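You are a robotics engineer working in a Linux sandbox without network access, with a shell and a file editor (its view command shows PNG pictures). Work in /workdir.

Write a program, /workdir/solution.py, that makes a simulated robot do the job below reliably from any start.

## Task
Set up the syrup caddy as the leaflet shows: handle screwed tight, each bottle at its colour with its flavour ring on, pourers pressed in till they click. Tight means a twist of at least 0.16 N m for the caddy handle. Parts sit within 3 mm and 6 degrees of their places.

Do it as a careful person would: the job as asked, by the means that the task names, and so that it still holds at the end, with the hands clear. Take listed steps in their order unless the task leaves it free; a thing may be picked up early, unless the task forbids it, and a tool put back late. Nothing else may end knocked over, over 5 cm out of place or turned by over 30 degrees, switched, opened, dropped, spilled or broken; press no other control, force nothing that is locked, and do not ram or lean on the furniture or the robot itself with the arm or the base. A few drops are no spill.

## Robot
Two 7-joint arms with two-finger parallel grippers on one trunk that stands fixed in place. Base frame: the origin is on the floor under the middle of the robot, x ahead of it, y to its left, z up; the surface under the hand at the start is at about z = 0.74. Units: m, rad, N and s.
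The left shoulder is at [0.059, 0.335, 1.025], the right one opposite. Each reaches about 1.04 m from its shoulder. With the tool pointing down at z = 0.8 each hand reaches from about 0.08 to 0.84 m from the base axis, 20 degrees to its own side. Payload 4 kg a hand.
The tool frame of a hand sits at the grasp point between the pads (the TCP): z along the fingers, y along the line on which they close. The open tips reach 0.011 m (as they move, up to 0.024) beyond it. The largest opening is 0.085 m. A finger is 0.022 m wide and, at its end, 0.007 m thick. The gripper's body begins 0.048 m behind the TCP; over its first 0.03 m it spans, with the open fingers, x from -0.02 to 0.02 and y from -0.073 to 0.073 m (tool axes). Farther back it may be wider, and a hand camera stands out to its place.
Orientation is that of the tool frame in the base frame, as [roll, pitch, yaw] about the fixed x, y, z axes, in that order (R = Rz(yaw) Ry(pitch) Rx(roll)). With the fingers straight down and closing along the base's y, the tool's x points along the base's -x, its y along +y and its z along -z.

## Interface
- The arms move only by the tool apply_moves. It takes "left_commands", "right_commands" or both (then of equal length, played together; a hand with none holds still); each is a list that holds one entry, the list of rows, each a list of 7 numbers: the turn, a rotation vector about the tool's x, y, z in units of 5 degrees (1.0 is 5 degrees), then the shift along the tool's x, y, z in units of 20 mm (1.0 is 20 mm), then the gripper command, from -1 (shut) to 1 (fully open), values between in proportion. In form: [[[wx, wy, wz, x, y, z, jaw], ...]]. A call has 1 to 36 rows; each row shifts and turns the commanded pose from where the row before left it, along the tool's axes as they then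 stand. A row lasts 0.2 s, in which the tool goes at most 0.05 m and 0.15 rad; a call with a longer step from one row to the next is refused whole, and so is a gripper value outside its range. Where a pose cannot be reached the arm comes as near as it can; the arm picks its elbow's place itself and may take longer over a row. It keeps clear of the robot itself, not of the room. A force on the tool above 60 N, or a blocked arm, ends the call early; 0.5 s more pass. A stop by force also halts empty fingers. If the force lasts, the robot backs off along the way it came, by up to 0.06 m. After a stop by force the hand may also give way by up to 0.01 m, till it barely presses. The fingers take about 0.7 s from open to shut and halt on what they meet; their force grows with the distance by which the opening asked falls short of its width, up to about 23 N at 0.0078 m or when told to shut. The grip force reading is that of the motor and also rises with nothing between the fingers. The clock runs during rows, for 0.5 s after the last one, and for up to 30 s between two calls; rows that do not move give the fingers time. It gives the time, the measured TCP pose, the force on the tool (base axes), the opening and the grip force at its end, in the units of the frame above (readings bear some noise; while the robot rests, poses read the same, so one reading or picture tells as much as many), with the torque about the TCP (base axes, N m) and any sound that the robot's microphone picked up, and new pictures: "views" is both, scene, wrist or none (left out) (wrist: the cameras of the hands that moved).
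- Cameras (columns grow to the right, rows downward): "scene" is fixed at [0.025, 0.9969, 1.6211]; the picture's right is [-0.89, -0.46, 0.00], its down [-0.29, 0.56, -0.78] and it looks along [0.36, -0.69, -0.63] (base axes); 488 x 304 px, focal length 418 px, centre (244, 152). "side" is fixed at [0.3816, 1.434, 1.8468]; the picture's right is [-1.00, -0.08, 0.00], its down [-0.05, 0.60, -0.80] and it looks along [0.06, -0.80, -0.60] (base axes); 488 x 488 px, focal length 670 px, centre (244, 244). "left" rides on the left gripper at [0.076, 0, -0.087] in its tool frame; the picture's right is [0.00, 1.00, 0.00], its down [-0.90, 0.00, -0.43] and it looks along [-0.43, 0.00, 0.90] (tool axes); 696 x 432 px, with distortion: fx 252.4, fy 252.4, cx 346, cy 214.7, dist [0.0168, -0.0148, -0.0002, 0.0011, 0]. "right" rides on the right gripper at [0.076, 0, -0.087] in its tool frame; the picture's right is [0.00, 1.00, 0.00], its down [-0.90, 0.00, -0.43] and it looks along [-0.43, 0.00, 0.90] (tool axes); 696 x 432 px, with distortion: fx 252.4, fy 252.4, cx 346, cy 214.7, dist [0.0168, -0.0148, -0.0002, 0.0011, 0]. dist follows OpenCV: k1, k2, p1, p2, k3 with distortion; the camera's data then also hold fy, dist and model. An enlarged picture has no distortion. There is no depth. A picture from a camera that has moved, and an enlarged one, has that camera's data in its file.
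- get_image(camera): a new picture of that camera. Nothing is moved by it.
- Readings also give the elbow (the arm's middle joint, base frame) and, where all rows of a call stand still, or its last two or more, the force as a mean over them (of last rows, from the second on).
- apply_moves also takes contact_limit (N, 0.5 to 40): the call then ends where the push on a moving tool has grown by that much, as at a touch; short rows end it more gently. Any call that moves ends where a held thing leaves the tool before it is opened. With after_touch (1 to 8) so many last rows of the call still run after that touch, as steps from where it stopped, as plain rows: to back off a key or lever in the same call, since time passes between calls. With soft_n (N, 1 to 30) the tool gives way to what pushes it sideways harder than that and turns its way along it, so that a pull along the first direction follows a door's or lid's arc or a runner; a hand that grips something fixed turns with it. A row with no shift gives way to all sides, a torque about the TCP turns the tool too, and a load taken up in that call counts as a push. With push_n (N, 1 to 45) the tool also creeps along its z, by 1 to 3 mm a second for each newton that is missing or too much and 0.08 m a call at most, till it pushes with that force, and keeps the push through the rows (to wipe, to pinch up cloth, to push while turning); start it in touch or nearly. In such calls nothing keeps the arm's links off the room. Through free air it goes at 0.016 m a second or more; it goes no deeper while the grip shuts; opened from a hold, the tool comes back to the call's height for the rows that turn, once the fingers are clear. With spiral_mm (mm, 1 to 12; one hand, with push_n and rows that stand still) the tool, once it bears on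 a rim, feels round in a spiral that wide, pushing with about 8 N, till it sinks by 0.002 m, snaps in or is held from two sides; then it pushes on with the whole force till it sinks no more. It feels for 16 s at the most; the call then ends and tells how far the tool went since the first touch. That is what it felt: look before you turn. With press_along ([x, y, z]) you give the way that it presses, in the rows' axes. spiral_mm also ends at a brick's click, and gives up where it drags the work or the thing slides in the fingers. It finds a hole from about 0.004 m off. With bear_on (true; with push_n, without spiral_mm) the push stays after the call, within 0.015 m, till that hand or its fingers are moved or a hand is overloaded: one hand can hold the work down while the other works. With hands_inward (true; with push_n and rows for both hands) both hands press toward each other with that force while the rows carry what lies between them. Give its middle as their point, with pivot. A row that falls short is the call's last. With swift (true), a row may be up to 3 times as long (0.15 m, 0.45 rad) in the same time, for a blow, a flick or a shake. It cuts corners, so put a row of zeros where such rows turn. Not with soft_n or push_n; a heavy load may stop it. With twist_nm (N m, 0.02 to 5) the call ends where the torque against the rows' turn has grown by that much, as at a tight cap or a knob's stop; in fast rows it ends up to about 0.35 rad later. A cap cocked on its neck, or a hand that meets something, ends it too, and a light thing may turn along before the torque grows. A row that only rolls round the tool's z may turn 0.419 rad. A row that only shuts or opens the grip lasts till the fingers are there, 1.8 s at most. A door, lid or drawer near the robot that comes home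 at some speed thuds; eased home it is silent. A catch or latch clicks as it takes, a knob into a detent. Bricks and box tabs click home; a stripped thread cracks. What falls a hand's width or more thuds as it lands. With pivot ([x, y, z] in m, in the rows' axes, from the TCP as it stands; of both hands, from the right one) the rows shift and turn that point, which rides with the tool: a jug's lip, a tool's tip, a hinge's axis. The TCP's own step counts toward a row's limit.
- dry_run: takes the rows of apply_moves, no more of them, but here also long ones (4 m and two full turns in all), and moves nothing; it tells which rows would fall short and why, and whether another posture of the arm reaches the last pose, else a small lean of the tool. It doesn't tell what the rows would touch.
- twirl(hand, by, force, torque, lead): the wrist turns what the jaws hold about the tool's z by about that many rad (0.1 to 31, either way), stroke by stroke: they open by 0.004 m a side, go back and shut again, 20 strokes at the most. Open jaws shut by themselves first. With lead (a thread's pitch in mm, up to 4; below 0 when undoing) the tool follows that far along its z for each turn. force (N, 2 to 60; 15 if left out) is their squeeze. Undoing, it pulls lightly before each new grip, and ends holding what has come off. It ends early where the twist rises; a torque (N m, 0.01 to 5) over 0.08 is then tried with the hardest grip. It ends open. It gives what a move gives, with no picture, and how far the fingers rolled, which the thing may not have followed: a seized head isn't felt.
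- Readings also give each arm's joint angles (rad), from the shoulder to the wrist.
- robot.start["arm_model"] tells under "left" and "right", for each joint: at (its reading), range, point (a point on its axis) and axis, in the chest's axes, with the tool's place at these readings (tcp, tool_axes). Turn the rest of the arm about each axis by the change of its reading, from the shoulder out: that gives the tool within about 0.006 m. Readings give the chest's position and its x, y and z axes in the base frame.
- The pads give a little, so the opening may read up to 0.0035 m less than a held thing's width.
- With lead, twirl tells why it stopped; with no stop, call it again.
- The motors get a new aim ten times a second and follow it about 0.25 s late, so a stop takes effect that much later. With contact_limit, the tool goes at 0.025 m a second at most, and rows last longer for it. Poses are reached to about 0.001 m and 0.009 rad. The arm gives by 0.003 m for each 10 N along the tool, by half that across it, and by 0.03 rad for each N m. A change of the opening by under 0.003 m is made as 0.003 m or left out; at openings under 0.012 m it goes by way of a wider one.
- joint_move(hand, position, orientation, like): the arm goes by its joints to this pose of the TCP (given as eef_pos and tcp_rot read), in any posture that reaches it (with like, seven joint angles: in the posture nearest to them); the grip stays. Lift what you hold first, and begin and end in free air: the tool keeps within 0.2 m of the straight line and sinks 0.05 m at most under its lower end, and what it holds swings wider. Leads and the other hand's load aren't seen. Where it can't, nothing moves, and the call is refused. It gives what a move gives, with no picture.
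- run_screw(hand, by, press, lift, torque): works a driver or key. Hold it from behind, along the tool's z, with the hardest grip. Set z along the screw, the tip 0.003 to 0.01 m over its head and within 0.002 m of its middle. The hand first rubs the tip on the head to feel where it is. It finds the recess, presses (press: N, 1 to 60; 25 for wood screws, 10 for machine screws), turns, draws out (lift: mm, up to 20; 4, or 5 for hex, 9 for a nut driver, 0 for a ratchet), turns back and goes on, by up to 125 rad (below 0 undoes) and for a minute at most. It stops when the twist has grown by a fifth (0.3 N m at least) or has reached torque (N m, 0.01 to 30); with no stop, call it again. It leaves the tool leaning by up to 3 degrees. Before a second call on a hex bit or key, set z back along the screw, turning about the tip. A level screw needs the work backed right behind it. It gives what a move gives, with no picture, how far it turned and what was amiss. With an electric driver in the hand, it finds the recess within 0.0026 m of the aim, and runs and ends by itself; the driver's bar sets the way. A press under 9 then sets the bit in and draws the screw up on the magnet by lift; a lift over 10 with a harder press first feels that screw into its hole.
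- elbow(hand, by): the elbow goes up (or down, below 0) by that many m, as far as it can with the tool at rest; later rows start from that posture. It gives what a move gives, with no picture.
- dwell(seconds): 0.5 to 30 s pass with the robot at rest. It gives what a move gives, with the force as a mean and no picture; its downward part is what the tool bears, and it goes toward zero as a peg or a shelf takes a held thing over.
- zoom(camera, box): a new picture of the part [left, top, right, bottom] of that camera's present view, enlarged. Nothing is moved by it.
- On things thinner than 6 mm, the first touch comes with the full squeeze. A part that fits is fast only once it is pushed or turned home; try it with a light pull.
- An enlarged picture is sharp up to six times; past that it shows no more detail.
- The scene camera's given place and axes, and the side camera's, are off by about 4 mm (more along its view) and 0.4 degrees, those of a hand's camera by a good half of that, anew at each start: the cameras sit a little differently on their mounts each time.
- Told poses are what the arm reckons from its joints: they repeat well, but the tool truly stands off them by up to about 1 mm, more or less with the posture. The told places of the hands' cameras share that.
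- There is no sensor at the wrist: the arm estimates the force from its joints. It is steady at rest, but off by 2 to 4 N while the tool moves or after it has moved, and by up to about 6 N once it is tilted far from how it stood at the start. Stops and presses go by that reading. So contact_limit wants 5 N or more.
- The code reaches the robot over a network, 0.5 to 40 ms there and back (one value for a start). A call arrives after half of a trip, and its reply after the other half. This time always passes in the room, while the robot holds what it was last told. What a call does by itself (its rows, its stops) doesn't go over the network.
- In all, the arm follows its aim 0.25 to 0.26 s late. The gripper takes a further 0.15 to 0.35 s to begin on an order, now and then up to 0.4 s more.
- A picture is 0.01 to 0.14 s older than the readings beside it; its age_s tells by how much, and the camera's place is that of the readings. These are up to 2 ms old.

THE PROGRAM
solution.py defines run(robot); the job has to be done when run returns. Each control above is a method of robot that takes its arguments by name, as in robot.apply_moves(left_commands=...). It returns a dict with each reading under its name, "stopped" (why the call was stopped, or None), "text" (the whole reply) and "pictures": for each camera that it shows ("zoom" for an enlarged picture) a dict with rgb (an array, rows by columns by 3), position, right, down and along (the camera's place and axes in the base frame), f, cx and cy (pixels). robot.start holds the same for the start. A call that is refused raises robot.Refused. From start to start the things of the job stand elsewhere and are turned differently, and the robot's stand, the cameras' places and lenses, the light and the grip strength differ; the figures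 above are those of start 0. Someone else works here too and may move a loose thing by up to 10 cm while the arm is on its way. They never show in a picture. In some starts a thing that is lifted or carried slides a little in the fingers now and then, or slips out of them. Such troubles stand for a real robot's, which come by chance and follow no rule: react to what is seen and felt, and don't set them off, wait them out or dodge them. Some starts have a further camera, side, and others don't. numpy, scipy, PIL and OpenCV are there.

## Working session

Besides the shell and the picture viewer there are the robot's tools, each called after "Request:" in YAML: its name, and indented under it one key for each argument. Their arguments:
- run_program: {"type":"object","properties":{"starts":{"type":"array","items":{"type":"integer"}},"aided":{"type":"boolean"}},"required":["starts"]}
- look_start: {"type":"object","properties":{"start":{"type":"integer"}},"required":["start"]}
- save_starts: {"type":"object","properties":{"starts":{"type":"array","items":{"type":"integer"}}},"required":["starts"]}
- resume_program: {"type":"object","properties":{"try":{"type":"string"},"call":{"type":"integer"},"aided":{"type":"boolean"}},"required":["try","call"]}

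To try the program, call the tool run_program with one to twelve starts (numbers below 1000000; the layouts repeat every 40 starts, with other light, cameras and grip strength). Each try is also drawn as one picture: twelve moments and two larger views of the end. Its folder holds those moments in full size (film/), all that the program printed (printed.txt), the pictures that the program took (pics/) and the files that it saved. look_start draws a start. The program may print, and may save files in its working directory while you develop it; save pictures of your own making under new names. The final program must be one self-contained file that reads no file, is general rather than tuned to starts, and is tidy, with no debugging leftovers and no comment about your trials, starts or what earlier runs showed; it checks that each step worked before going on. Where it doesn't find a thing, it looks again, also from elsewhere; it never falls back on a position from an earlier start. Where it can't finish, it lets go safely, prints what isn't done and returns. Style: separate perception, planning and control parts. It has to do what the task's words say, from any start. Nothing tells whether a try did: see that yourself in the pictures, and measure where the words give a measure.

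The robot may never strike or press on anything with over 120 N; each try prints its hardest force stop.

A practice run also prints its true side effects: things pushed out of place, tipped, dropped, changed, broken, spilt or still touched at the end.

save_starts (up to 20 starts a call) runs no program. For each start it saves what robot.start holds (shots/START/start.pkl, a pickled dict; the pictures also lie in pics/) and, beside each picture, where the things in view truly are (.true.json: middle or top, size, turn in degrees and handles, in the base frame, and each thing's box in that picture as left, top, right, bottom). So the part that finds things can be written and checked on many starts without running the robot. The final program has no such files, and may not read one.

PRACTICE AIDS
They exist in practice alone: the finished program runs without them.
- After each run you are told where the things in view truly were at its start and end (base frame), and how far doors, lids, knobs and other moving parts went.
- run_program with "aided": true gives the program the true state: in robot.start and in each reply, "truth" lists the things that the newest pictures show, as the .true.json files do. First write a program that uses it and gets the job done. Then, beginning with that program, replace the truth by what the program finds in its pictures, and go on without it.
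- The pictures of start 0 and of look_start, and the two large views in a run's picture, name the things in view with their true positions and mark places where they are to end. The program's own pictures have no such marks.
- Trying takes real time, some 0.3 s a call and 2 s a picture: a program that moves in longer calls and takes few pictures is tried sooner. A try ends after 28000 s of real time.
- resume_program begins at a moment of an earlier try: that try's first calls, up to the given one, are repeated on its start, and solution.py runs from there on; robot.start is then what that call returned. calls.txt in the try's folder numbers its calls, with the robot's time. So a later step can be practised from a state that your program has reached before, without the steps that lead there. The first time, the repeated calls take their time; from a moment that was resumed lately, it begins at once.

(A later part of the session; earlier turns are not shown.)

```bash
cd /workdir && cat src/32_plan.py src/40_hand.py
```

```text
SPINS = rad(np.arange(0, 360, 10))
JAW_PLAY = 0.012
HOVER = 0.014
CAMERA = np.array([0.076, 0.0, -0.087])


@dataclass(frozen=True)
class Grip:
    """A way to hold a part: where on its axis, how far the finger tips pass that point, at what leans."""

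    height: float
    width: float
    bite: float
    leans: tuple
    give: float = 0.0035
    for_mounting: bool = True
    for_standing: bool = True

    def grasps(self, spins, lean=0.0, share=1.0):
        """Tool poses in the part's frame."""
        axes = about(Z, spins) @ about(Y, rad(lean)) @ DOWN
        return frame(self.height * Z, axes) @ frame((share * self.bite - tip_depth(self.width)) * Z)

    @property
    def open_shape(self):
        return empty_hand(self.width + JAW_PLAY, JAW_PLAY)


GRIPS = {"handle": [Grip(0.143, 0.031, 0.012, (0, 10, 20, 45, 60, 75, 90, 105)),
                    Grip(0.09, 0.01, 0.005, (75, 90, 105), for_mounting=False)],
         "bottle": [Grip(0.104, 0.0246, 0.011, (0, 10, 20, 30, 40)),
                    Grip(0.056, 0.044, 0.010, (45, 60, 75, 90, 105, 120), for_mounting=False)],
         "ring": [Grip(0.009, 0.041, 0.006, (0, 10, 20, 30, 45, 60, 75, 90))],
         "pourer": [Grip(0.022, 0.0296, 0.003, (0, 10, 20, 30), give=0.008),
                    Grip(0.022, 0.0296, 0.007, (45, 60, 75, 90, 105, 120, 135), give=0.008, for_standing=False)]}


@dataclass
class Visit:
    """The way in to a working pose: from free air to a point above it, then straight down."""

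    side: str
    grip: Grip
    pose: np.ndarray
    rise: float
    outer: np.ndarray
    joints: np.ndarray


def awkwardness(poses):
    """A cost for a tool that leans, or whose fingers do not close level."""
    lean, skew = np.pi - tilt_of(poses), np.abs(np.pi / 2 - np.arccos(np.clip(poses[:, 2, 1], -1, 1)))
    return np.where((lean < rad(100)) & (skew < rad(35)), 0.9 * lean + 0.5 * lean**2 + 2 * skew, np.inf)


class Choices:
    """The tool poses at which one arm could take or leave a part, with their costs."""

    def __init__(self, planner, side, name, thing, grip, grasps, rise, near, laden_first):
        self.side, self.grip, self.rise, self.poses = side, grip, rise, thing.pose @ grasps
        self.empty = planner.space(side, name, extra=[(thing.solid, 0.004)]), grip.open_shape
        self.laden = planner.space(side, name), laden_hand(grip.width, thing.model, inverse(grasps[0]))
        self.passes = [self.laden, self.empty] if laden_first else [self.empty, self.laden]
        self.costs, self.joints, self.found = awkwardness(self.poses), np.zeros((len(grasps), 7)), {}
        left = np.isfinite(self.costs)
        costs, self.joints[left] = self.empty[0].appraise(self.poses[left], rise, grip.open_shape, near)
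        self.costs[left] += costs + planner.whim(len(costs))

    def visit(self, index):
        """The way in to one of the poses, if there is a way in and a way out."""
        if index not in self.found:
            inner = shifted(self.poses[index], self.rise * Z)
            ways = [space.corridor(inner, self.joints[index], shape) for space, shape in self.passes]
            self.found[index] = all(ways) and Visit(self.side, self.grip, self.poses[index], self.rise, *ways[0])
        if not self.found[index]:
            self.costs[index] = np.inf
        return self.found[index]

    def best(self):
        while np.isfinite(self.costs.min()):
            if self.visit(self.costs.argmin()):
                return self.visit(self.costs.argmin())
        return None


class Planner:
    """Chooses hands, grasps, postures and viewpoints for the scene as it is known."""

    def __init__(self, arms, scene):
        self.arms, self.scene, self.homes = arms, scene, {}
        self.variety, self.random = 0.0, np.random.default_rng(0)
        for side, arm in arms.items():
            pose = frame((0.37, 1.15 * arm.shoulder[1], 1.05), DOWN)
            self.homes[side] = np.r_[arm.solve(pose[None], np.zeros(1), np.zeros(1, bool))[0][0, :6], 1.5]
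        self.parked = {side: arm.solid(self.homes[side]) for side, arm in arms.items()}

    def whim(self, count):
        """Extra costs that make a renewed try differ from the one that failed."""
        return self.variety * self.random.random(count)

    def space(self, side, *without, extra=(), other=None):
        other = other or next(solid for key, solid in self.parked.items() if key != side)
        suspect = [(self.scene.suspect.solid, 0.01)] if self.scene.suspect else []
        return Space(self.arms[side], self.scene.obstacles(*without) + [(other, 0.02), *suspect, *extra])

    def viewpoint(self, point, distance, bearing, tilt, hands, ignore=None, apart_from=()):
        """The side, tool pose and posture for a clear look at a point from about the given way.

        The hands come as side: (joints, opening, cost of using it).
        """
        grid = np.meshgrid(np.arange(-105, 106, 15), [12, 25, 38, 52], [-60, -30, 0, 30, 60])
        bearings, tilts, rolls = (rad(values.ravel()) for values in grid)
        axes = about(Z, bearings) @ about(Y, -tilts) @ about(Z, rolls) @ about(Y, rad(12)) @ DOWN
        sights = axes @ about(Y, rad(-12))[:, 2]
        poses = frame(point - distance * sights - axes @ CAMERA, axes)
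        wanted = about(Z, bearing) @ about(Y, -tilt) @ -Z
        costs = 2 * np.arccos(np.clip(sights @ wanted, -1, 1)) + 0.3 * np.abs(rolls)
        for eye in apart_from:
            costs += 2 * ramp(sights @ unit(point - eye), np.cos(rad(40)), 1.0)
        if ignore:
            around = self.scene.around(ignore)
            for target in point + 0.012 * np.array([X, -X, Y, -Y, Z]):
                costs += 0.5 * (around.first_hits(target, -sights)[0] < distance)
        best = (np.inf, None)
        for side, (joints, opening, extra) in sorted(hands.items(), key=lambda item: item[1][2]):
            space = self.space(side)
            left = np.flatnonzero((costs + extra < best[0]) & space.within_reach(poses))
            left = left[np.argsort(costs[left])][:48]
            if len(left):
                postures, strain = space.postures(poses[left], joints)
                clear = space.gaps(carried(poses[left], empty_hand(opening)), 0.04).min(1) > 0.035
                totals = np.where(clear, costs[left] + strain + extra + self.whim(len(left)), np.inf)
                if totals.min() < best[0]:
                    best = totals.min(), (side, poses[left[totals.argmin()]], postures[totals.argmin()])
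        return best[1]

    def _styles(self, thing, sockets):
        """Each way to hold a part for each socket, with the least that it can cost."""
        spins = SPINS + heading_of(thing.pose[2, :2])
        grips = [grip for grip in GRIPS[thing.model.kind] if grip.for_standing or tilt_of(thing.pose) > rad(20)]
        for grip, socket, share in itertools.product(grips, sockets, (1.0, 0.6, 0.25)):
            for lean in {sign * lean for lean in grip.leans for sign in (-1, 1)}:
                grasps = grip.grasps(spins, lean, share)
                own = 1.2 * (1 - share) + self.whim(1)[0]
                least = own + awkwardness(thing.pose @ grasps).min() + awkwardness(socket.pose @ grasps).min()
                if np.isfinite(least) and (grip.for_mounting or not socket.depth):
                    yield least, own, grip, grasps, socket

    def pick_rise(self, thing, grip):
        top = place(thing.pose, thing.model.hull)[:, 2].max()
        return max(0.035, top - place(thing.pose, grip.height * Z)[2] + 0.025)

    def transfer(self, name, sockets, limit=np.inf):
        """The best visit for picking a part up so that it can go to one of the sockets, and that socket."""
        thing, best, picks = self.scene.things[name], (limit, None), {}
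        for least, own, grip, grasps, socket in sorted(self._styles(thing, sockets), key=lambda style: style[0]):
            if least + 0.5 > best[0]:
                break
            for side, home in self.homes.items():
                key = side, grasps.tobytes()
                if key not in picks:
                    picks[key] = Choices(self, side, name, thing, grip, grasps, self.pick_rise(thing, grip), home, False)
                pick = picks[key]
                if own + pick.costs.min() + awkwardness(socket.pose @ grasps).min() >= best[0]:
                    continue
                put = Choices(self, side, name, Thing(thing.model, socket.pose), grip, grasps,
                              socket.depth + HOVER, home, True)
                extra = own + 0.12 * np.abs(pick.joints[:, None] - put.joints).max(-1)
                extra += socket.keyed * 1.5 * (1 - np.eye(len(SPINS)))
                while (table := extra + pick.costs[:, None] + put.costs).min() < best[0]:
                    i, k = np.unravel_index(table.argmin(), table.shape)
                    if pick.visit(i) and put.visit(k):
                        best = table[i, k], (pick.visit(i), socket)
        return best[1]

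    def placing(self, side, load, socket, near):
        """The best visit for putting a held part into a socket."""
        grasps = frame(axes=about(Z, SPINS)) @ inverse(load.in_hand)
        put = Choices(self, side, load.name, Thing(load.model, socket.pose), load.grip, grasps,
                      socket.depth + HOVER, near, True)
        put.costs[1:] += 1.5 * socket.keyed
        return put.best()

    def free_spots(self, name, near, lying):
        """A few sockets on the bare table in front, where a part can wait for a better grasp."""
        model, caddy = PARTS[name], self.scene.things["caddy"].pose[:3, 3]
        points = lattice((0.12, 0.42), 0.03) + (0.47, caddy[1], TABLE_Z + 0.01)
        things = Solid.union([thing.solid for other, thing in self.scene.things.items() if other != name])
        room = things.distances(points).min(0) - model.radius * lying
        points = points[(room > 0.045) & (points[:, 0] > self.scene.origin[0] - 0.25)]
        costs = (np.abs(points[:, 1] - (near[1] + caddy[1]) / 2) + np.abs(points[:, 0] - 0.47)
                 - 2 * np.minimum(things.distances(points).min(0), 0.1) + 0.1 * self.whim(len(points)))
        sockets = []
        while len(sockets) < 3 and np.isfinite(costs.min(initial=np.inf)):
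            spot = points[costs.argmin()]
            costs[np.linalg.norm(points - spot, axis=1) < 0.1] = np.inf
            axes = about(Y, -np.pi / 2 * lying)
            above = -((model.hull - model.middle) @ axes[2]).min()
            sockets.append(Socket(frame(np.r_[spot[:2], TABLE_Z + above] - axes @ model.middle, axes)))
        return sockets

    def twisting(self, name, angle):
        """The best visit for turning a mounted part about its axis from above, and how far it can turn."""
        thing, best = self.scene.things[name], (np.inf, None)
        grip = GRIPS[thing.model.kind][0]
        upright = Thing(thing.model, frame(thing.pose[:3, 3], swing_to(thing.pose[:3, 2], Z) @ thing.pose[:3, :3]))
        steps = int(np.ceil(abs(angle) / SPINS[1]))
        for (side, home), lean in itertools.product(self.homes.items(), (0, -10, 10) if angle else (0,)):
            choices = Choices(self, side, name, upright, grip, grip.grasps(SPINS, lean), 0.03, home, False)
            choices.passes = [choices.empty]
            runs = np.arange(len(SPINS))[:, None] + int(np.sign(angle)) * np.arange(steps + 1)
            arm = self.arms[side]
            roll = np.eye(7)[6] * SPINS[1] * np.sign(arm.forward(home[None])[2][0, 6, 2])
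            for index in np.flatnonzero(np.isfinite(choices.costs)):
                costs = np.maximum.accumulate(choices.costs[runs[index] % len(SPINS)])
                costs[arm.room(choices.joints[index] + np.outer(runs[index] - index, roll)) < 0.25] = np.inf
                costs[:-1] += 3 + 0.3 * np.arange(steps, 0, -1)
                costs[0] = np.inf if steps else costs[0]
                if costs.min() < best[0] and choices.visit(index):
                    reach = np.sign(angle) * min(abs(angle), costs.argmin() * SPINS[1])
                    best = costs.min(), (choices.visit(index), reach)
        return best[1]


# ======================================================================================
# Control
# ======================================================================================

SIDES = ("left", "right")
FULL_OPENING = 0.085
TOUCH, PRESS = 7, 26
WIDE_BOX = [128, 0, 568, 273]
PADS_BOX = [176, 218, 516, 429]


class Trouble(Exception):
    """A step did not go as planned."""


class Refusal(Trouble):
    """The robot would not take a call."""


class Missing(Trouble):
    """A part is nowhere to be seen."""


@dataclass
class Load:
    """A part in the fingers, and its pose in the tool frame."""

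    name: str
    model: Model
    grip: Grip
    in_hand: np.ndarray


class Hand:
    """One arm with its gripper and its camera, as the robot's controls offer them."""

    def __init__(self, robot, readings, side):
        self.robot, self.readings, self.side = robot, readings, side
        self.opening, self.load, self.clicks = FULL_OPENING, None, 0
        picture = robot.start["pictures"][side]
        self.gains, self.mount = [white_balance(picture["rgb"])], np.eye(4)
        self.lens = picture["f"], np.array([picture["cx"], picture["cy"]]), np.array(picture["rgb"].shape[1::-1])
        self.camera = inverse(self.pose) @ View(picture, np.ones(3)).pose

    @property
    def pose(self):
        axes = Rotation.from_euler("xyz", self.readings[f"{self.side}_tcp_rot"]).as_matrix()
        return frame(self.readings[f"{self.side}_eef_pos"], axes)

    @property
    def joints(self):
        return np.array(self.readings[f"{self.side}_joint angles"])

    @property
    def width(self):
        return self.readings[f"{self.side}_grip_width"]

    @property
    def shape(self):
        if self.load:
            return laden_hand(self.load.grip.width, self.load.model, self.load.in_hand)
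        return empty_hand(round(self.width, 3))

    def _call(self, control, **arguments):
        try:
            reply = getattr(self.robot, control)(**arguments)
        except self.robot.Refused as refusal:
            raise Refusal(f"{control} was refused: {refusal}") from None
        self.readings.update(reply)
        self.clicks += bool(re.search(r"heard:.*(snap|click)", reply["text"]))
        return reply

    def _play(self, rows, **options):
        jaw = float(np.clip(2 * self.opening / FULL_OPENING - 1, -1, 1))
        commands = [[[float(value) for value in row] + [jaw] for row in rows]]
        return self._call("apply_moves", **{f"{self.side}_commands": commands}, **options)

    def _rows(self, target, step, swing):
        start = self.pose
        spin, shift = turn_vector(start[:3, :3].T @ target[:3, :3]), target[:3, 3] - start[:3, 3]
        count = int(np.clip(np.ceil(max(np.linalg.norm(shift) / step, np.linalg.norm(spin) / swing)), 1, 36))
        return [np.r_[spin / count / rad(5), shift / count / 0.02 @ start[:3, :3] @ turn(spin * i / count)]
                for i in range(count)]

    def travel(self, pose, joints):
        reply = self._call("joint_move", hand=self.side, position=pose[:3, 3].tolist(), like=joints.tolist(),
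                           orientation=Rotation.from_matrix(pose[:3, :3]).as_euler("xyz").tolist())
        if reply["stopped"] or gap(self.pose, pose)[0] > 0.01:
            raise Trouble(f"the arm did not arrive: {reply['stopped']}")

    def push(self, target, step, limit=None):
        """Go straight toward a pose until the force has grown by the limit."""
        return self._play(self._rows(target, step, 0.1), **({"contact_limit": limit} if limit else {}))

    def slide(self, target, step=0.02, limit=None, tolerance=0.002):
        """Go straight to a pose, or else back again; with a load it is the load's foot that counts."""
        start, point, stops = self.pose, self.load.in_hand[:3, 3] if self.load else np.zeros(3), 0
        for moves in range(5):
            miss = place(target, point) - place(self.pose, point)
            distance, turned = np.linalg.norm(miss), gap(self.pose, target)[1] < 0.015
            if distance < tolerance and turned or stops == 2 or moves == 4:
                break
            aim = shifted(self.pose, 0.7 * miss) if moves and distance < 0.003 and turned else target
            stops += bool(self.push(aim, step, limit)["stopped"])
        if distance > tolerance + 0.002:
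            self.push(start, step, 2 * TOUCH)
            raise Trouble("the hand was held up on its way")

    def set_opening(self, opening):
        self.opening = opening
        self._play([np.zeros(6)])
        if opening and abs(self.width - opening) > 0.004:
            self._play([np.zeros(6)] * 3)

    def feel_for_hole(self, force):
        """Bear down and feel round in a spiral till the held part sinks in."""
        return self._play([np.zeros(6)] * 5, push_n=force, spiral_mm=4, press_along=(-self.pose[2, :3]).tolist())

    def run_down(self, torque):
        return self._call("twirl", hand=self.side, by=30, force=15, torque=torque, lead=1.0)

    def twist(self, torque):
        """Roll on about the tool's axis, bearing down; true if that ended where the torque had grown by so much."""
        return "torque" in (self._play([0.3 * np.eye(6)[2]] * 30, push_n=15, twist_nm=torque)["stopped"] or "")

    def picture(self, box):
        return self._call("zoom", camera=self.side, box=[int(edge) for edge in box])["pictures"]["zoom"]

    def view_of(self, picture):
        """A view from a picture that was taken in the hand's present pose."""
        fingers = Solid.union(gripper_blocks(self.width)).at(self.pose)
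        return View(picture, np.median(self.gains, axis=0), self.mount, fingers)

    def wide_view(self):
        picture = self.picture(WIDE_BOX)
        self.gains.append(white_balance(picture["rgb"]))
        return self.view_of(picture)

    def close_view(self, points, margin):
        """An enlarged view that holds the points and a margin about them."""
        focal, centre, size = self.lens
        local = place(inverse(self.pose @ self.camera), points)
        depth = np.maximum(local[:, 2:], 0.03)
        pixels, border = centre + focal * local[:, :2] / depth, focal * margin / depth
        low, high = np.clip((pixels - border).min(0), 0, size), np.clip((pixels + border).max(0), 0, size)
        half = size / 2 * np.clip(((high - low) / size).max(), 1 / 6, 0.98)
        middle = np.clip((low + high) / 2, half, size - half)
        return self.view_of(self.picture(np.r_[middle - half, middle + half]))

    def calibrate(self):
        """Find how the camera sits on the hand from a picture of the open pads."""
        self.set_opening(FULL_OPENING)
        self.mount = np.eye(4)
        self.mount = camera_mount(self.view_of(self.picture(PADS_BOX)), self.pose)


class Mover:
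    """Moves the arms about the scene on planned ways, one at a time."""

    def __init__(self, hands, planner):
        self.hands, self.planner = hands, planner

    def other(self, hand):
        return next(other for other in self.hands.values() if other is not hand)

    def space(self, hand):
        other = self.other(hand)
        return self.planner.space(hand.side, other=self.planner.arms[other.side].solid(other.joints))

    def is_at(self, hand, joints):
        tools = self.planner.arms[hand.side].forward(np.array([hand.joints, joints]))[0]
        return np.abs(hand.joints - joints).max() < 0.4 and np.less(gap(*tools), (0.004, 0.02)).all()

    def is_parked(self, hand):
        return self.is_at(hand, self.planner.homes[hand.side])

    def withdraw(self, hand):
        """Come out from among the things into free air."""
        way = self.space(hand).corridor(hand.pose, hand.joints, hand.shape)
        hand.slide(way[0] if way else shifted(hand.pose, 0.05 * Z))

    def _travel(self, hand, joints, pose=None, splits=2):
        """One straight joint move; where the robot refuses it, it is made in halves."""
        pose = self.planner.arms[hand.side].forward(joints[None])[0][0] if pose is None else pose
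        try:
            hand.travel(pose, joints)
        except Refusal:
            if not splits:
                raise
            self._travel(hand, (hand.joints + joints) / 2, None, splits - 1)
            self._travel(hand, joints, pose, splits - 1)

    def _route(self, hand, joints, pose=None):
        if self.is_at(hand, joints):
            return
        self.withdraw(hand)
        upright = hand.load.in_hand if hand.load and hand.load.model.kind == "bottle" else None
        route = self.space(hand).route(hand.joints, joints, hand.shape, self.planner.homes[hand.side], upright)
        if route is None:
            raise Trouble("no free way was found for the arm")
        for posture in route[:-1]:
            self._travel(hand, posture)
        self._travel(hand, joints, pose)

    def park(self, hand):
        self._route(hand, self.planner.homes[hand.side])

    def go(self, hand, pose, joints):
        self.park(self.other(hand))
        self._route(hand, joints, pose)
```

```bash
cd /workdir && cat src/41_scout.py src/42_handler.py
```

```text
LIKELY, GLIMPSED, SEEN, SURE = 0.2, 0.33, 0.42, 0.62
SURVEY = [(-0.05, 0.10, 10, 15), (0.12, 0.16, 25, 28), (0.12, 0.32, -20, 28), (-0.05, 0.32, -30, 18)]
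NEAR_EDGE_SURVEY = [(-0.2, 0.42, -40, 15), (-0.2, 0.12, 0, 12)]
WORK_AREA, WHOLE_TABLE = (0.4, 0.52), (0.4, 0.65)


class Scout:
    """Takes the hands' cameras to where they are needed, and keeps the scene up to date."""

    def __init__(self, hands, scene, planner, mover):
        self.hands, self.scene, self.planner, self.mover = hands, scene, planner, mover
        self.surveys = 0

    def _aim(self, point, distance, bearing, tilt, sides=SIDES, **options):
        """Bring a free hand's camera to bear on a point; the hand that is out already is preferred."""
        free = {side: (hand.joints, round(hand.width, 3), 0.8 * self.mover.is_parked(hand))
                for side, hand in self.hands.items() if not hand.load and side in sides}
        for scale in (1.0, 1.25, 1.5):
            found = self.planner.viewpoint(point, scale * distance, rad(bearing), rad(tilt), free, **options)
            if found:
                self.mover.go(self.hands[found[0]], *found[1:])
                return self.hands[found[0]]
        raise Trouble("no viewpoint was found")

    def _survey(self):
        """Wide views of the whole table; each survey looks from somewhat other ways."""
        views, swing = [], (0, 30, -30)[self.surveys % 3]
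        for side, sign in zip(SIDES, (1, -1)):
            for x, y, bearing, tilt in SURVEY + NEAR_EDGE_SURVEY * (self.surveys > 0):
                point = self.scene.origin + (x, sign * y, 0.03)
                with contextlib.suppress(Trouble):
                    views.append(self._aim(point, 0.38, sign * (bearing + swing), tilt, [side]).wide_view())
        self.surveys += 1
        self._check_fixtures(views)
        return views

    def _find_caddy(self, start_views):
        views = start_views
        for x, y in ((0.55, 0.15), (0.55, -0.15), (0.65, 0.0), (0.45, 0.0)):
            caddy = find_fixture(CADDY, views[-2:], (0.58, 0.03), (0.2, 0.3), 0.008)
            if caddy.match > SEEN:
                return caddy
            views = views + [self._aim(np.array([x, y, TABLE_Z]), 0.42, 0, 15).wide_view()]
        raise Trouble("the caddy was not found")

    def _check_fixtures(self, views):
        """Find again those of the large things that the views show to be gone from their places."""
        for name, thing in list(self.scene.things.items()):
            near = [view for view in views if view.sees_past_hand(place(thing.pose, thing.model.skin)).mean() > 0.6]
            if name not in PARTS and near:
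                found = followed(thing, near, self.scene.around(name))
                if found.match < SURE:
                    heading = heading_of(thing.pose[:3, 0])
                    found = best_of([found, find_fixture(thing.model, near, thing.middle, 0.12, 0.008, heading)])
                if found.match > SEEN:
                    self.scene.update(name, found)

    def _leads(self, name, views, centre, reach, wanted=1):
        """The likely poses of a part, best first."""
        model = POURER_BODY if PARTS[name] is POURER else PARTS[name]
        points = self.scene.search_points(name, centre, reach)
        return [Thing(PARTS[name], lead.pose, lead.match)
                for lead in find_parts(model, views, points, self.scene.around(name), wanted)
                if lead.match > LIKELY and not self.scene.is_another(name, lead)]

    def take_stock(self, start_views):
        """Find everything on the table, and have a closer look at what is not plain."""
        self.scene.furnish(self._find_caddy(start_views))
        views = self._survey()
        for name, (model, offset) in FIXTURES.items():
            self.scene.things[name] = find_fixture(model, views, self.scene.origin + offset, (0.08, 0.1), 0.01)
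        self.scene.flavours = label_order(self.scene.things["caddy"], views)
        views += start_views
        for name in PARTS:
            if name not in self.scene.things:
                alike = [other for other in PARTS if PARTS[other] is PARTS[name]]
                self.scene.things.update(zip(alike, self._leads(name, views, self.scene.origin, WORK_AREA, len(alike))))
        for name in sorted(PARTS, key=lambda name: (PARTS[name].kind != "bottle", PARTS[name] is POURER)):
            if name not in self.scene.things or self.scene.things[name].match < SURE:
                with contextlib.suppress(Trouble):
                    self.locate(name, views)

    def _close_look(self, name, lead):
        """Fit a part to close views from two sides, in doubt from three."""
        views, around = [], self.scene.around(name)
        found = Thing(POURER_BODY if lead.model is POURER else lead.model, lead.pose)
        for bearing in (35, -35, 0):
            points = place(found.pose, lead.model.hull)
            hand = self._aim(points.mean(0), 0.21 + lead.model.radius / 2, bearing, 36, ignore=name,
                             apart_from=[view.eye for view in views])
            views.append(hand.close_view(points, 0.03))
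            if len(views) > 1:
                found = refound(found, views, around)
                if not LIKELY < found.match < SURE:
                    break
        if found.match < SEEN:
            return found
        return levelled(with_spout(found, views, around) if lead.model is POURER else found, views, around)

    def _follow_up(self, name, leads):
        """Look closely at one lead after the other, till the part is found."""
        for lead in leads[:3]:
            self.scene.suspect = lead
            try:
                found = self._close_look(name, lead)
            finally:
                self.scene.suspect = None
            if found.match > SEEN and not self.scene.is_another(name, found):
                self.scene.update(name, found)
                return True
        return False

    def look_round(self, point):
        views = [self._aim(point, 0.36, bearing, 22).wide_view() for bearing in (-40, 40)]
        self._check_fixtures(views)
        return views

    def look_at_caddy(self):
        return self.look_round(self.scene.things["caddy"].middle)

    def _search(self, name, views, mounted):
        """Lists of leads to a part: where it was, then near there, then all over the table."""
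        known = self.scene.things
        if name in known:
            yield [known[name]]
            if self.scene.on_caddy(name):
                self.look_at_caddy()
                yield [known[name]]
        if mounted:
            return
        if views:
            yield self._leads(name, views, self.scene.origin, WORK_AREA)
        if name in known:
            spot = np.r_[known[name].middle[:2], TABLE_Z + 0.03]
            yield self._leads(name, self.look_round(spot), spot, 0.17)
        for _ in range(2):
            yield self._leads(name, self._survey(), self.scene.origin, WHOLE_TABLE)

    def locate(self, name, views=None, mounted=False):
        """A part as a close look shows it; one that is mounted fast is only looked for on the caddy."""
        if not any(self._follow_up(name, leads) for leads in self._search(name, views, mounted)):
            raise Missing(f"the {name} was not found")
        return self.scene.things[name]


EMPTY = 0.003


def seating_pose(tool, in_hand, socket):
    """The tool pose, near the given one, that puts a held part on its socket's seat."""
    axes = (tool @ in_hand)[:3, :3]
    axes = swing_to(axes[:, 2], socket.pose[:3, 2]) @ axes
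    if socket.keyed and abs(heading_of(socket.pose[:3, :3].T @ axes[:, 0])) < rad(12):
        axes = socket.pose[:3, :3]
    return frame(socket.pose[:3, 3], axes) @ inverse(in_hand)


class Handler:
    """Picks parts up and puts them down, looking and feeling at each stage."""

    def __init__(self, hands, scene, planner, mover, scout):
        self.hands, self.scene, self.planner, self.mover, self.scout = hands, scene, planner, mover, scout

    def check_hold(self, hand):
        """A part that has left the fingers is noted as being on the table under them."""
        load = hand.load
        if hand.width < EMPTY:
            below = np.r_[place(hand.pose @ load.in_hand, load.model.middle)[:2], TABLE_Z]
            self.scene.things[load.name], hand.load = Thing(load.model, frame(below)), None
            raise Trouble(f"the {load.name} slipped out of the fingers")

    def glance(self, hand, name):
        """A part as it shows from where the hand is, or None if its place is out of view."""
        believed = self.scene.things[name]
        views = facing([hand.close_view(place(believed.pose, believed.model.hull), 0.012)], believed.model, believed.pose)
        return followed(believed, views, self.scene.around(name)) if views else None

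    def _keep_sight(self, hand, name):
        found = self.glance(hand, name)
        if found and found.match < GLIMPSED:
            raise Trouble(f"the {name} is no longer where it was")
        if found:
            self.scene.update(name, found)

    def take_hold(self, name, visit):
        """Go to a part, see that it is still there, and shut the fingers on it."""
        hand, grip = self.hands[visit.side], visit.grip
        planned = place(self.scene.things[name].pose, grip.height * Z)
        self.mover.withdraw(hand)
        hand.set_opening(grip.width + JAW_PLAY)
        self.mover.go(hand, visit.outer, visit.joints)
        if gap(visit.outer, visit.pose)[0] > visit.rise + 0.02:
            self._keep_sight(hand, name)
        hand.slide(shifted(visit.pose, visit.rise * Z), limit=TOUCH + 2)
        self._keep_sight(hand, name)
        pose = shifted(visit.pose, place(self.scene.things[name].pose, grip.height * Z) - planned)
        hand.slide(shifted(pose, visit.rise * Z), tolerance=0.001)
        hand.slide(pose, 0.005, TOUCH, tolerance=0.001)
        hand.set_opening(0.0)
        if not -grip.give - 0.002 < hand.width - grip.width < 0.003:
            hand.set_opening(grip.width + JAW_PLAY)
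            raise Trouble(f"the fingers missed the {name}")
        return hand

    def pick(self, name, visit):
        """Take hold of a part and lift it; the shutting fingers have centred it between them."""
        hand = self.take_hold(name, visit)
        thing = self.scene.things.pop(name)
        in_hand = inverse(hand.pose) @ thing.pose
        held_at = place(in_hand, visit.grip.height * Z) * (1, 0, 1)
        axes = swing_to(in_hand[:3, 2], unit(in_hand[:3, 2] * (1, 0, 1))) @ in_hand[:3, :3]
        hand.load = Load(name, thing.model, visit.grip, frame(held_at - visit.grip.height * axes[:, 2], axes))
        hand.slide(shifted(hand.pose, visit.rise * Z), 0.01)
        self._sight_load(hand)
        return hand

    def release(self, hand, grip, rise):
        hand.set_opening(grip.width + JAW_PLAY)
        hand.slide(shifted(hand.pose, rise * Z), 0.01)

    def let_go(self, hand, rise):
        """Leave the held part where it is and rise from it."""
        load, hand.load = hand.load, None
        self.scene.things[load.name] = Thing(load.model, hand.pose @ load.in_hand)
        self.release(hand, load.grip, rise)

    def _sight_load(self, hand):
        """Measure how the part lies in the fingers."""
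        self.check_hold(hand)
        load = hand.load
        view = hand.close_view(place(hand.pose @ load.in_hand, load.model.hull), 0.012)
        self.check_hold(hand)
        if 0.002 < load.grip.width - hand.width < load.grip.give and load.model is POURER:
            view = view.widened(hand.pose, load.grip.width, hand.width)
        in_hand, match = fit_held(load.model, load.in_hand, hand.pose, view, self.scene.around())
        if match > GLIMPSED:
            load.in_hand = in_hand

    def _sight_caddy(self, hand):
        """Measure where the caddy stands from where the laden hand is, and tell whether it was seen."""
        caddy, load = self.scene.things["caddy"], hand.load
        view = hand.close_view(place(caddy.pose, caddy.model.skin), 0.004)
        around = Solid.union([self.scene.around("caddy"), load.model.solid.at(hand.pose @ load.in_hand)])
        found = followed(caddy, [view], around)
        if found.match > GLIMPSED:
            self.scene.update("caddy", found)
        return found.match > GLIMPSED

    def _lower(self, hand, seated, beyond):
        """Go down till the part bears on something, and tell how far it then is above its seat."""
        for _ in range(3):
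            start = hand.pose[2, 3]
            hand.push(shifted(hand.pose, (seated[2, 3] - beyond - start) * Z), 0.002, TOUCH)
            if hand.pose[2, 3] - seated[2, 3] < 0.004 or start - hand.pose[2, 3] < 0.001:
                break
        self.check_hold(hand)
        return hand.pose[2, 3] - seated[2, 3]

    def _insert(self, hand, socket):
        """Line the part up over its socket and lower it onto the seat, feeling for the hole if need be."""
        seated, clicks = seating_pose(hand.pose, hand.load.in_hand, socket), hand.clicks
        hand.slide(shifted(seated, (socket.depth + 0.006) * Z), 0.005, TOUCH, tolerance=0.0007)
        left = self._lower(hand, seated, 0.008 if socket.depth else 0.02)
        if left > 0.6 * socket.depth > 0:
            hand.feel_for_hole(9)
            left = self._lower(hand, seated, 0.008)
        return -0.006 < left < 0.6 * socket.depth or hand.clicks > clicks or not socket.depth

    def _seat(self, hand, visit, find_socket):
        """Close in on a socket and seat the part; false where what is seen calls for a new plan."""
        for tries in range(4):
            self._sight_load(hand)
            if find_socket().depth and not self._sight_caddy(hand):
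                self.mover.withdraw(hand)
                self.scout.look_at_caddy()
                return False
            seated = seating_pose(visit.pose, hand.load.in_hand, find_socket())
            if np.greater(gap(seated, visit.pose), (0.015, rad(15))).any():
                return False
            if not tries:
                hand.slide(shifted(seated, visit.rise * Z), 0.01, TOUCH + 2)
            elif self._insert(hand, find_socket()):
                return True
            else:
                hand.slide(shifted(hand.pose, (seated[2, 3] + visit.rise - hand.pose[2, 3]) * Z), 0.01)
        raise Trouble(f"the {hand.load.name} would not go in")

    def put(self, hand, find_socket):
        """Carry the held part to a socket and seat it there; the fingers stay shut."""
        for _ in range(4):
            visit = self.planner.placing(hand.side, hand.load, find_socket(), hand.joints)
            if not visit:
                break
            self.mover.go(hand, visit.outer, visit.joints)
            if self._seat(hand, visit, find_socket):
                return visit
        raise Trouble(f"no way was found to put the {hand.load.name} in its place")

    def press(self, hand):
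        hand.push(shifted(hand.pose, -0.025 * Z), 0.0007, PRESS)

    def back_off(self, hand):
        """Open fingers that carry nothing, and rise a little, feeling the way."""
        if not hand.load and not hand.opening:
            hand.set_opening(min(hand.width + JAW_PLAY, FULL_OPENING))
        if hand.pose[2, 3] < TABLE_Z + 0.27:
            hand.push(shifted(hand.pose, 0.04 * Z), 0.005, TOUCH + 2)
        if hand.load:
            self.check_hold(hand)

    def set_down(self, hand):
        """Leave a held part safely on the bare table."""
        if not hand.load:
            return
        name = hand.load.name
        for lying in (True, False) if hand.load.model.kind in ("handle", "pourer") else (False, True):
            for socket in self.planner.free_spots(name, hand.pose[:3, 3], lying):
                if hand.load and self.planner.placing(hand.side, hand.load, socket, hand.joints):
                    with contextlib.suppress(Trouble):
                        self.let_go(hand, self.put(hand, lambda: socket).rise + 0.02)
        if hand.load:
            hand.push(shifted(hand.pose, (TABLE_Z - hand.pose[2, 3]) * Z), 0.01, TOUCH)
            self.let_go(hand, 0.05)
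```

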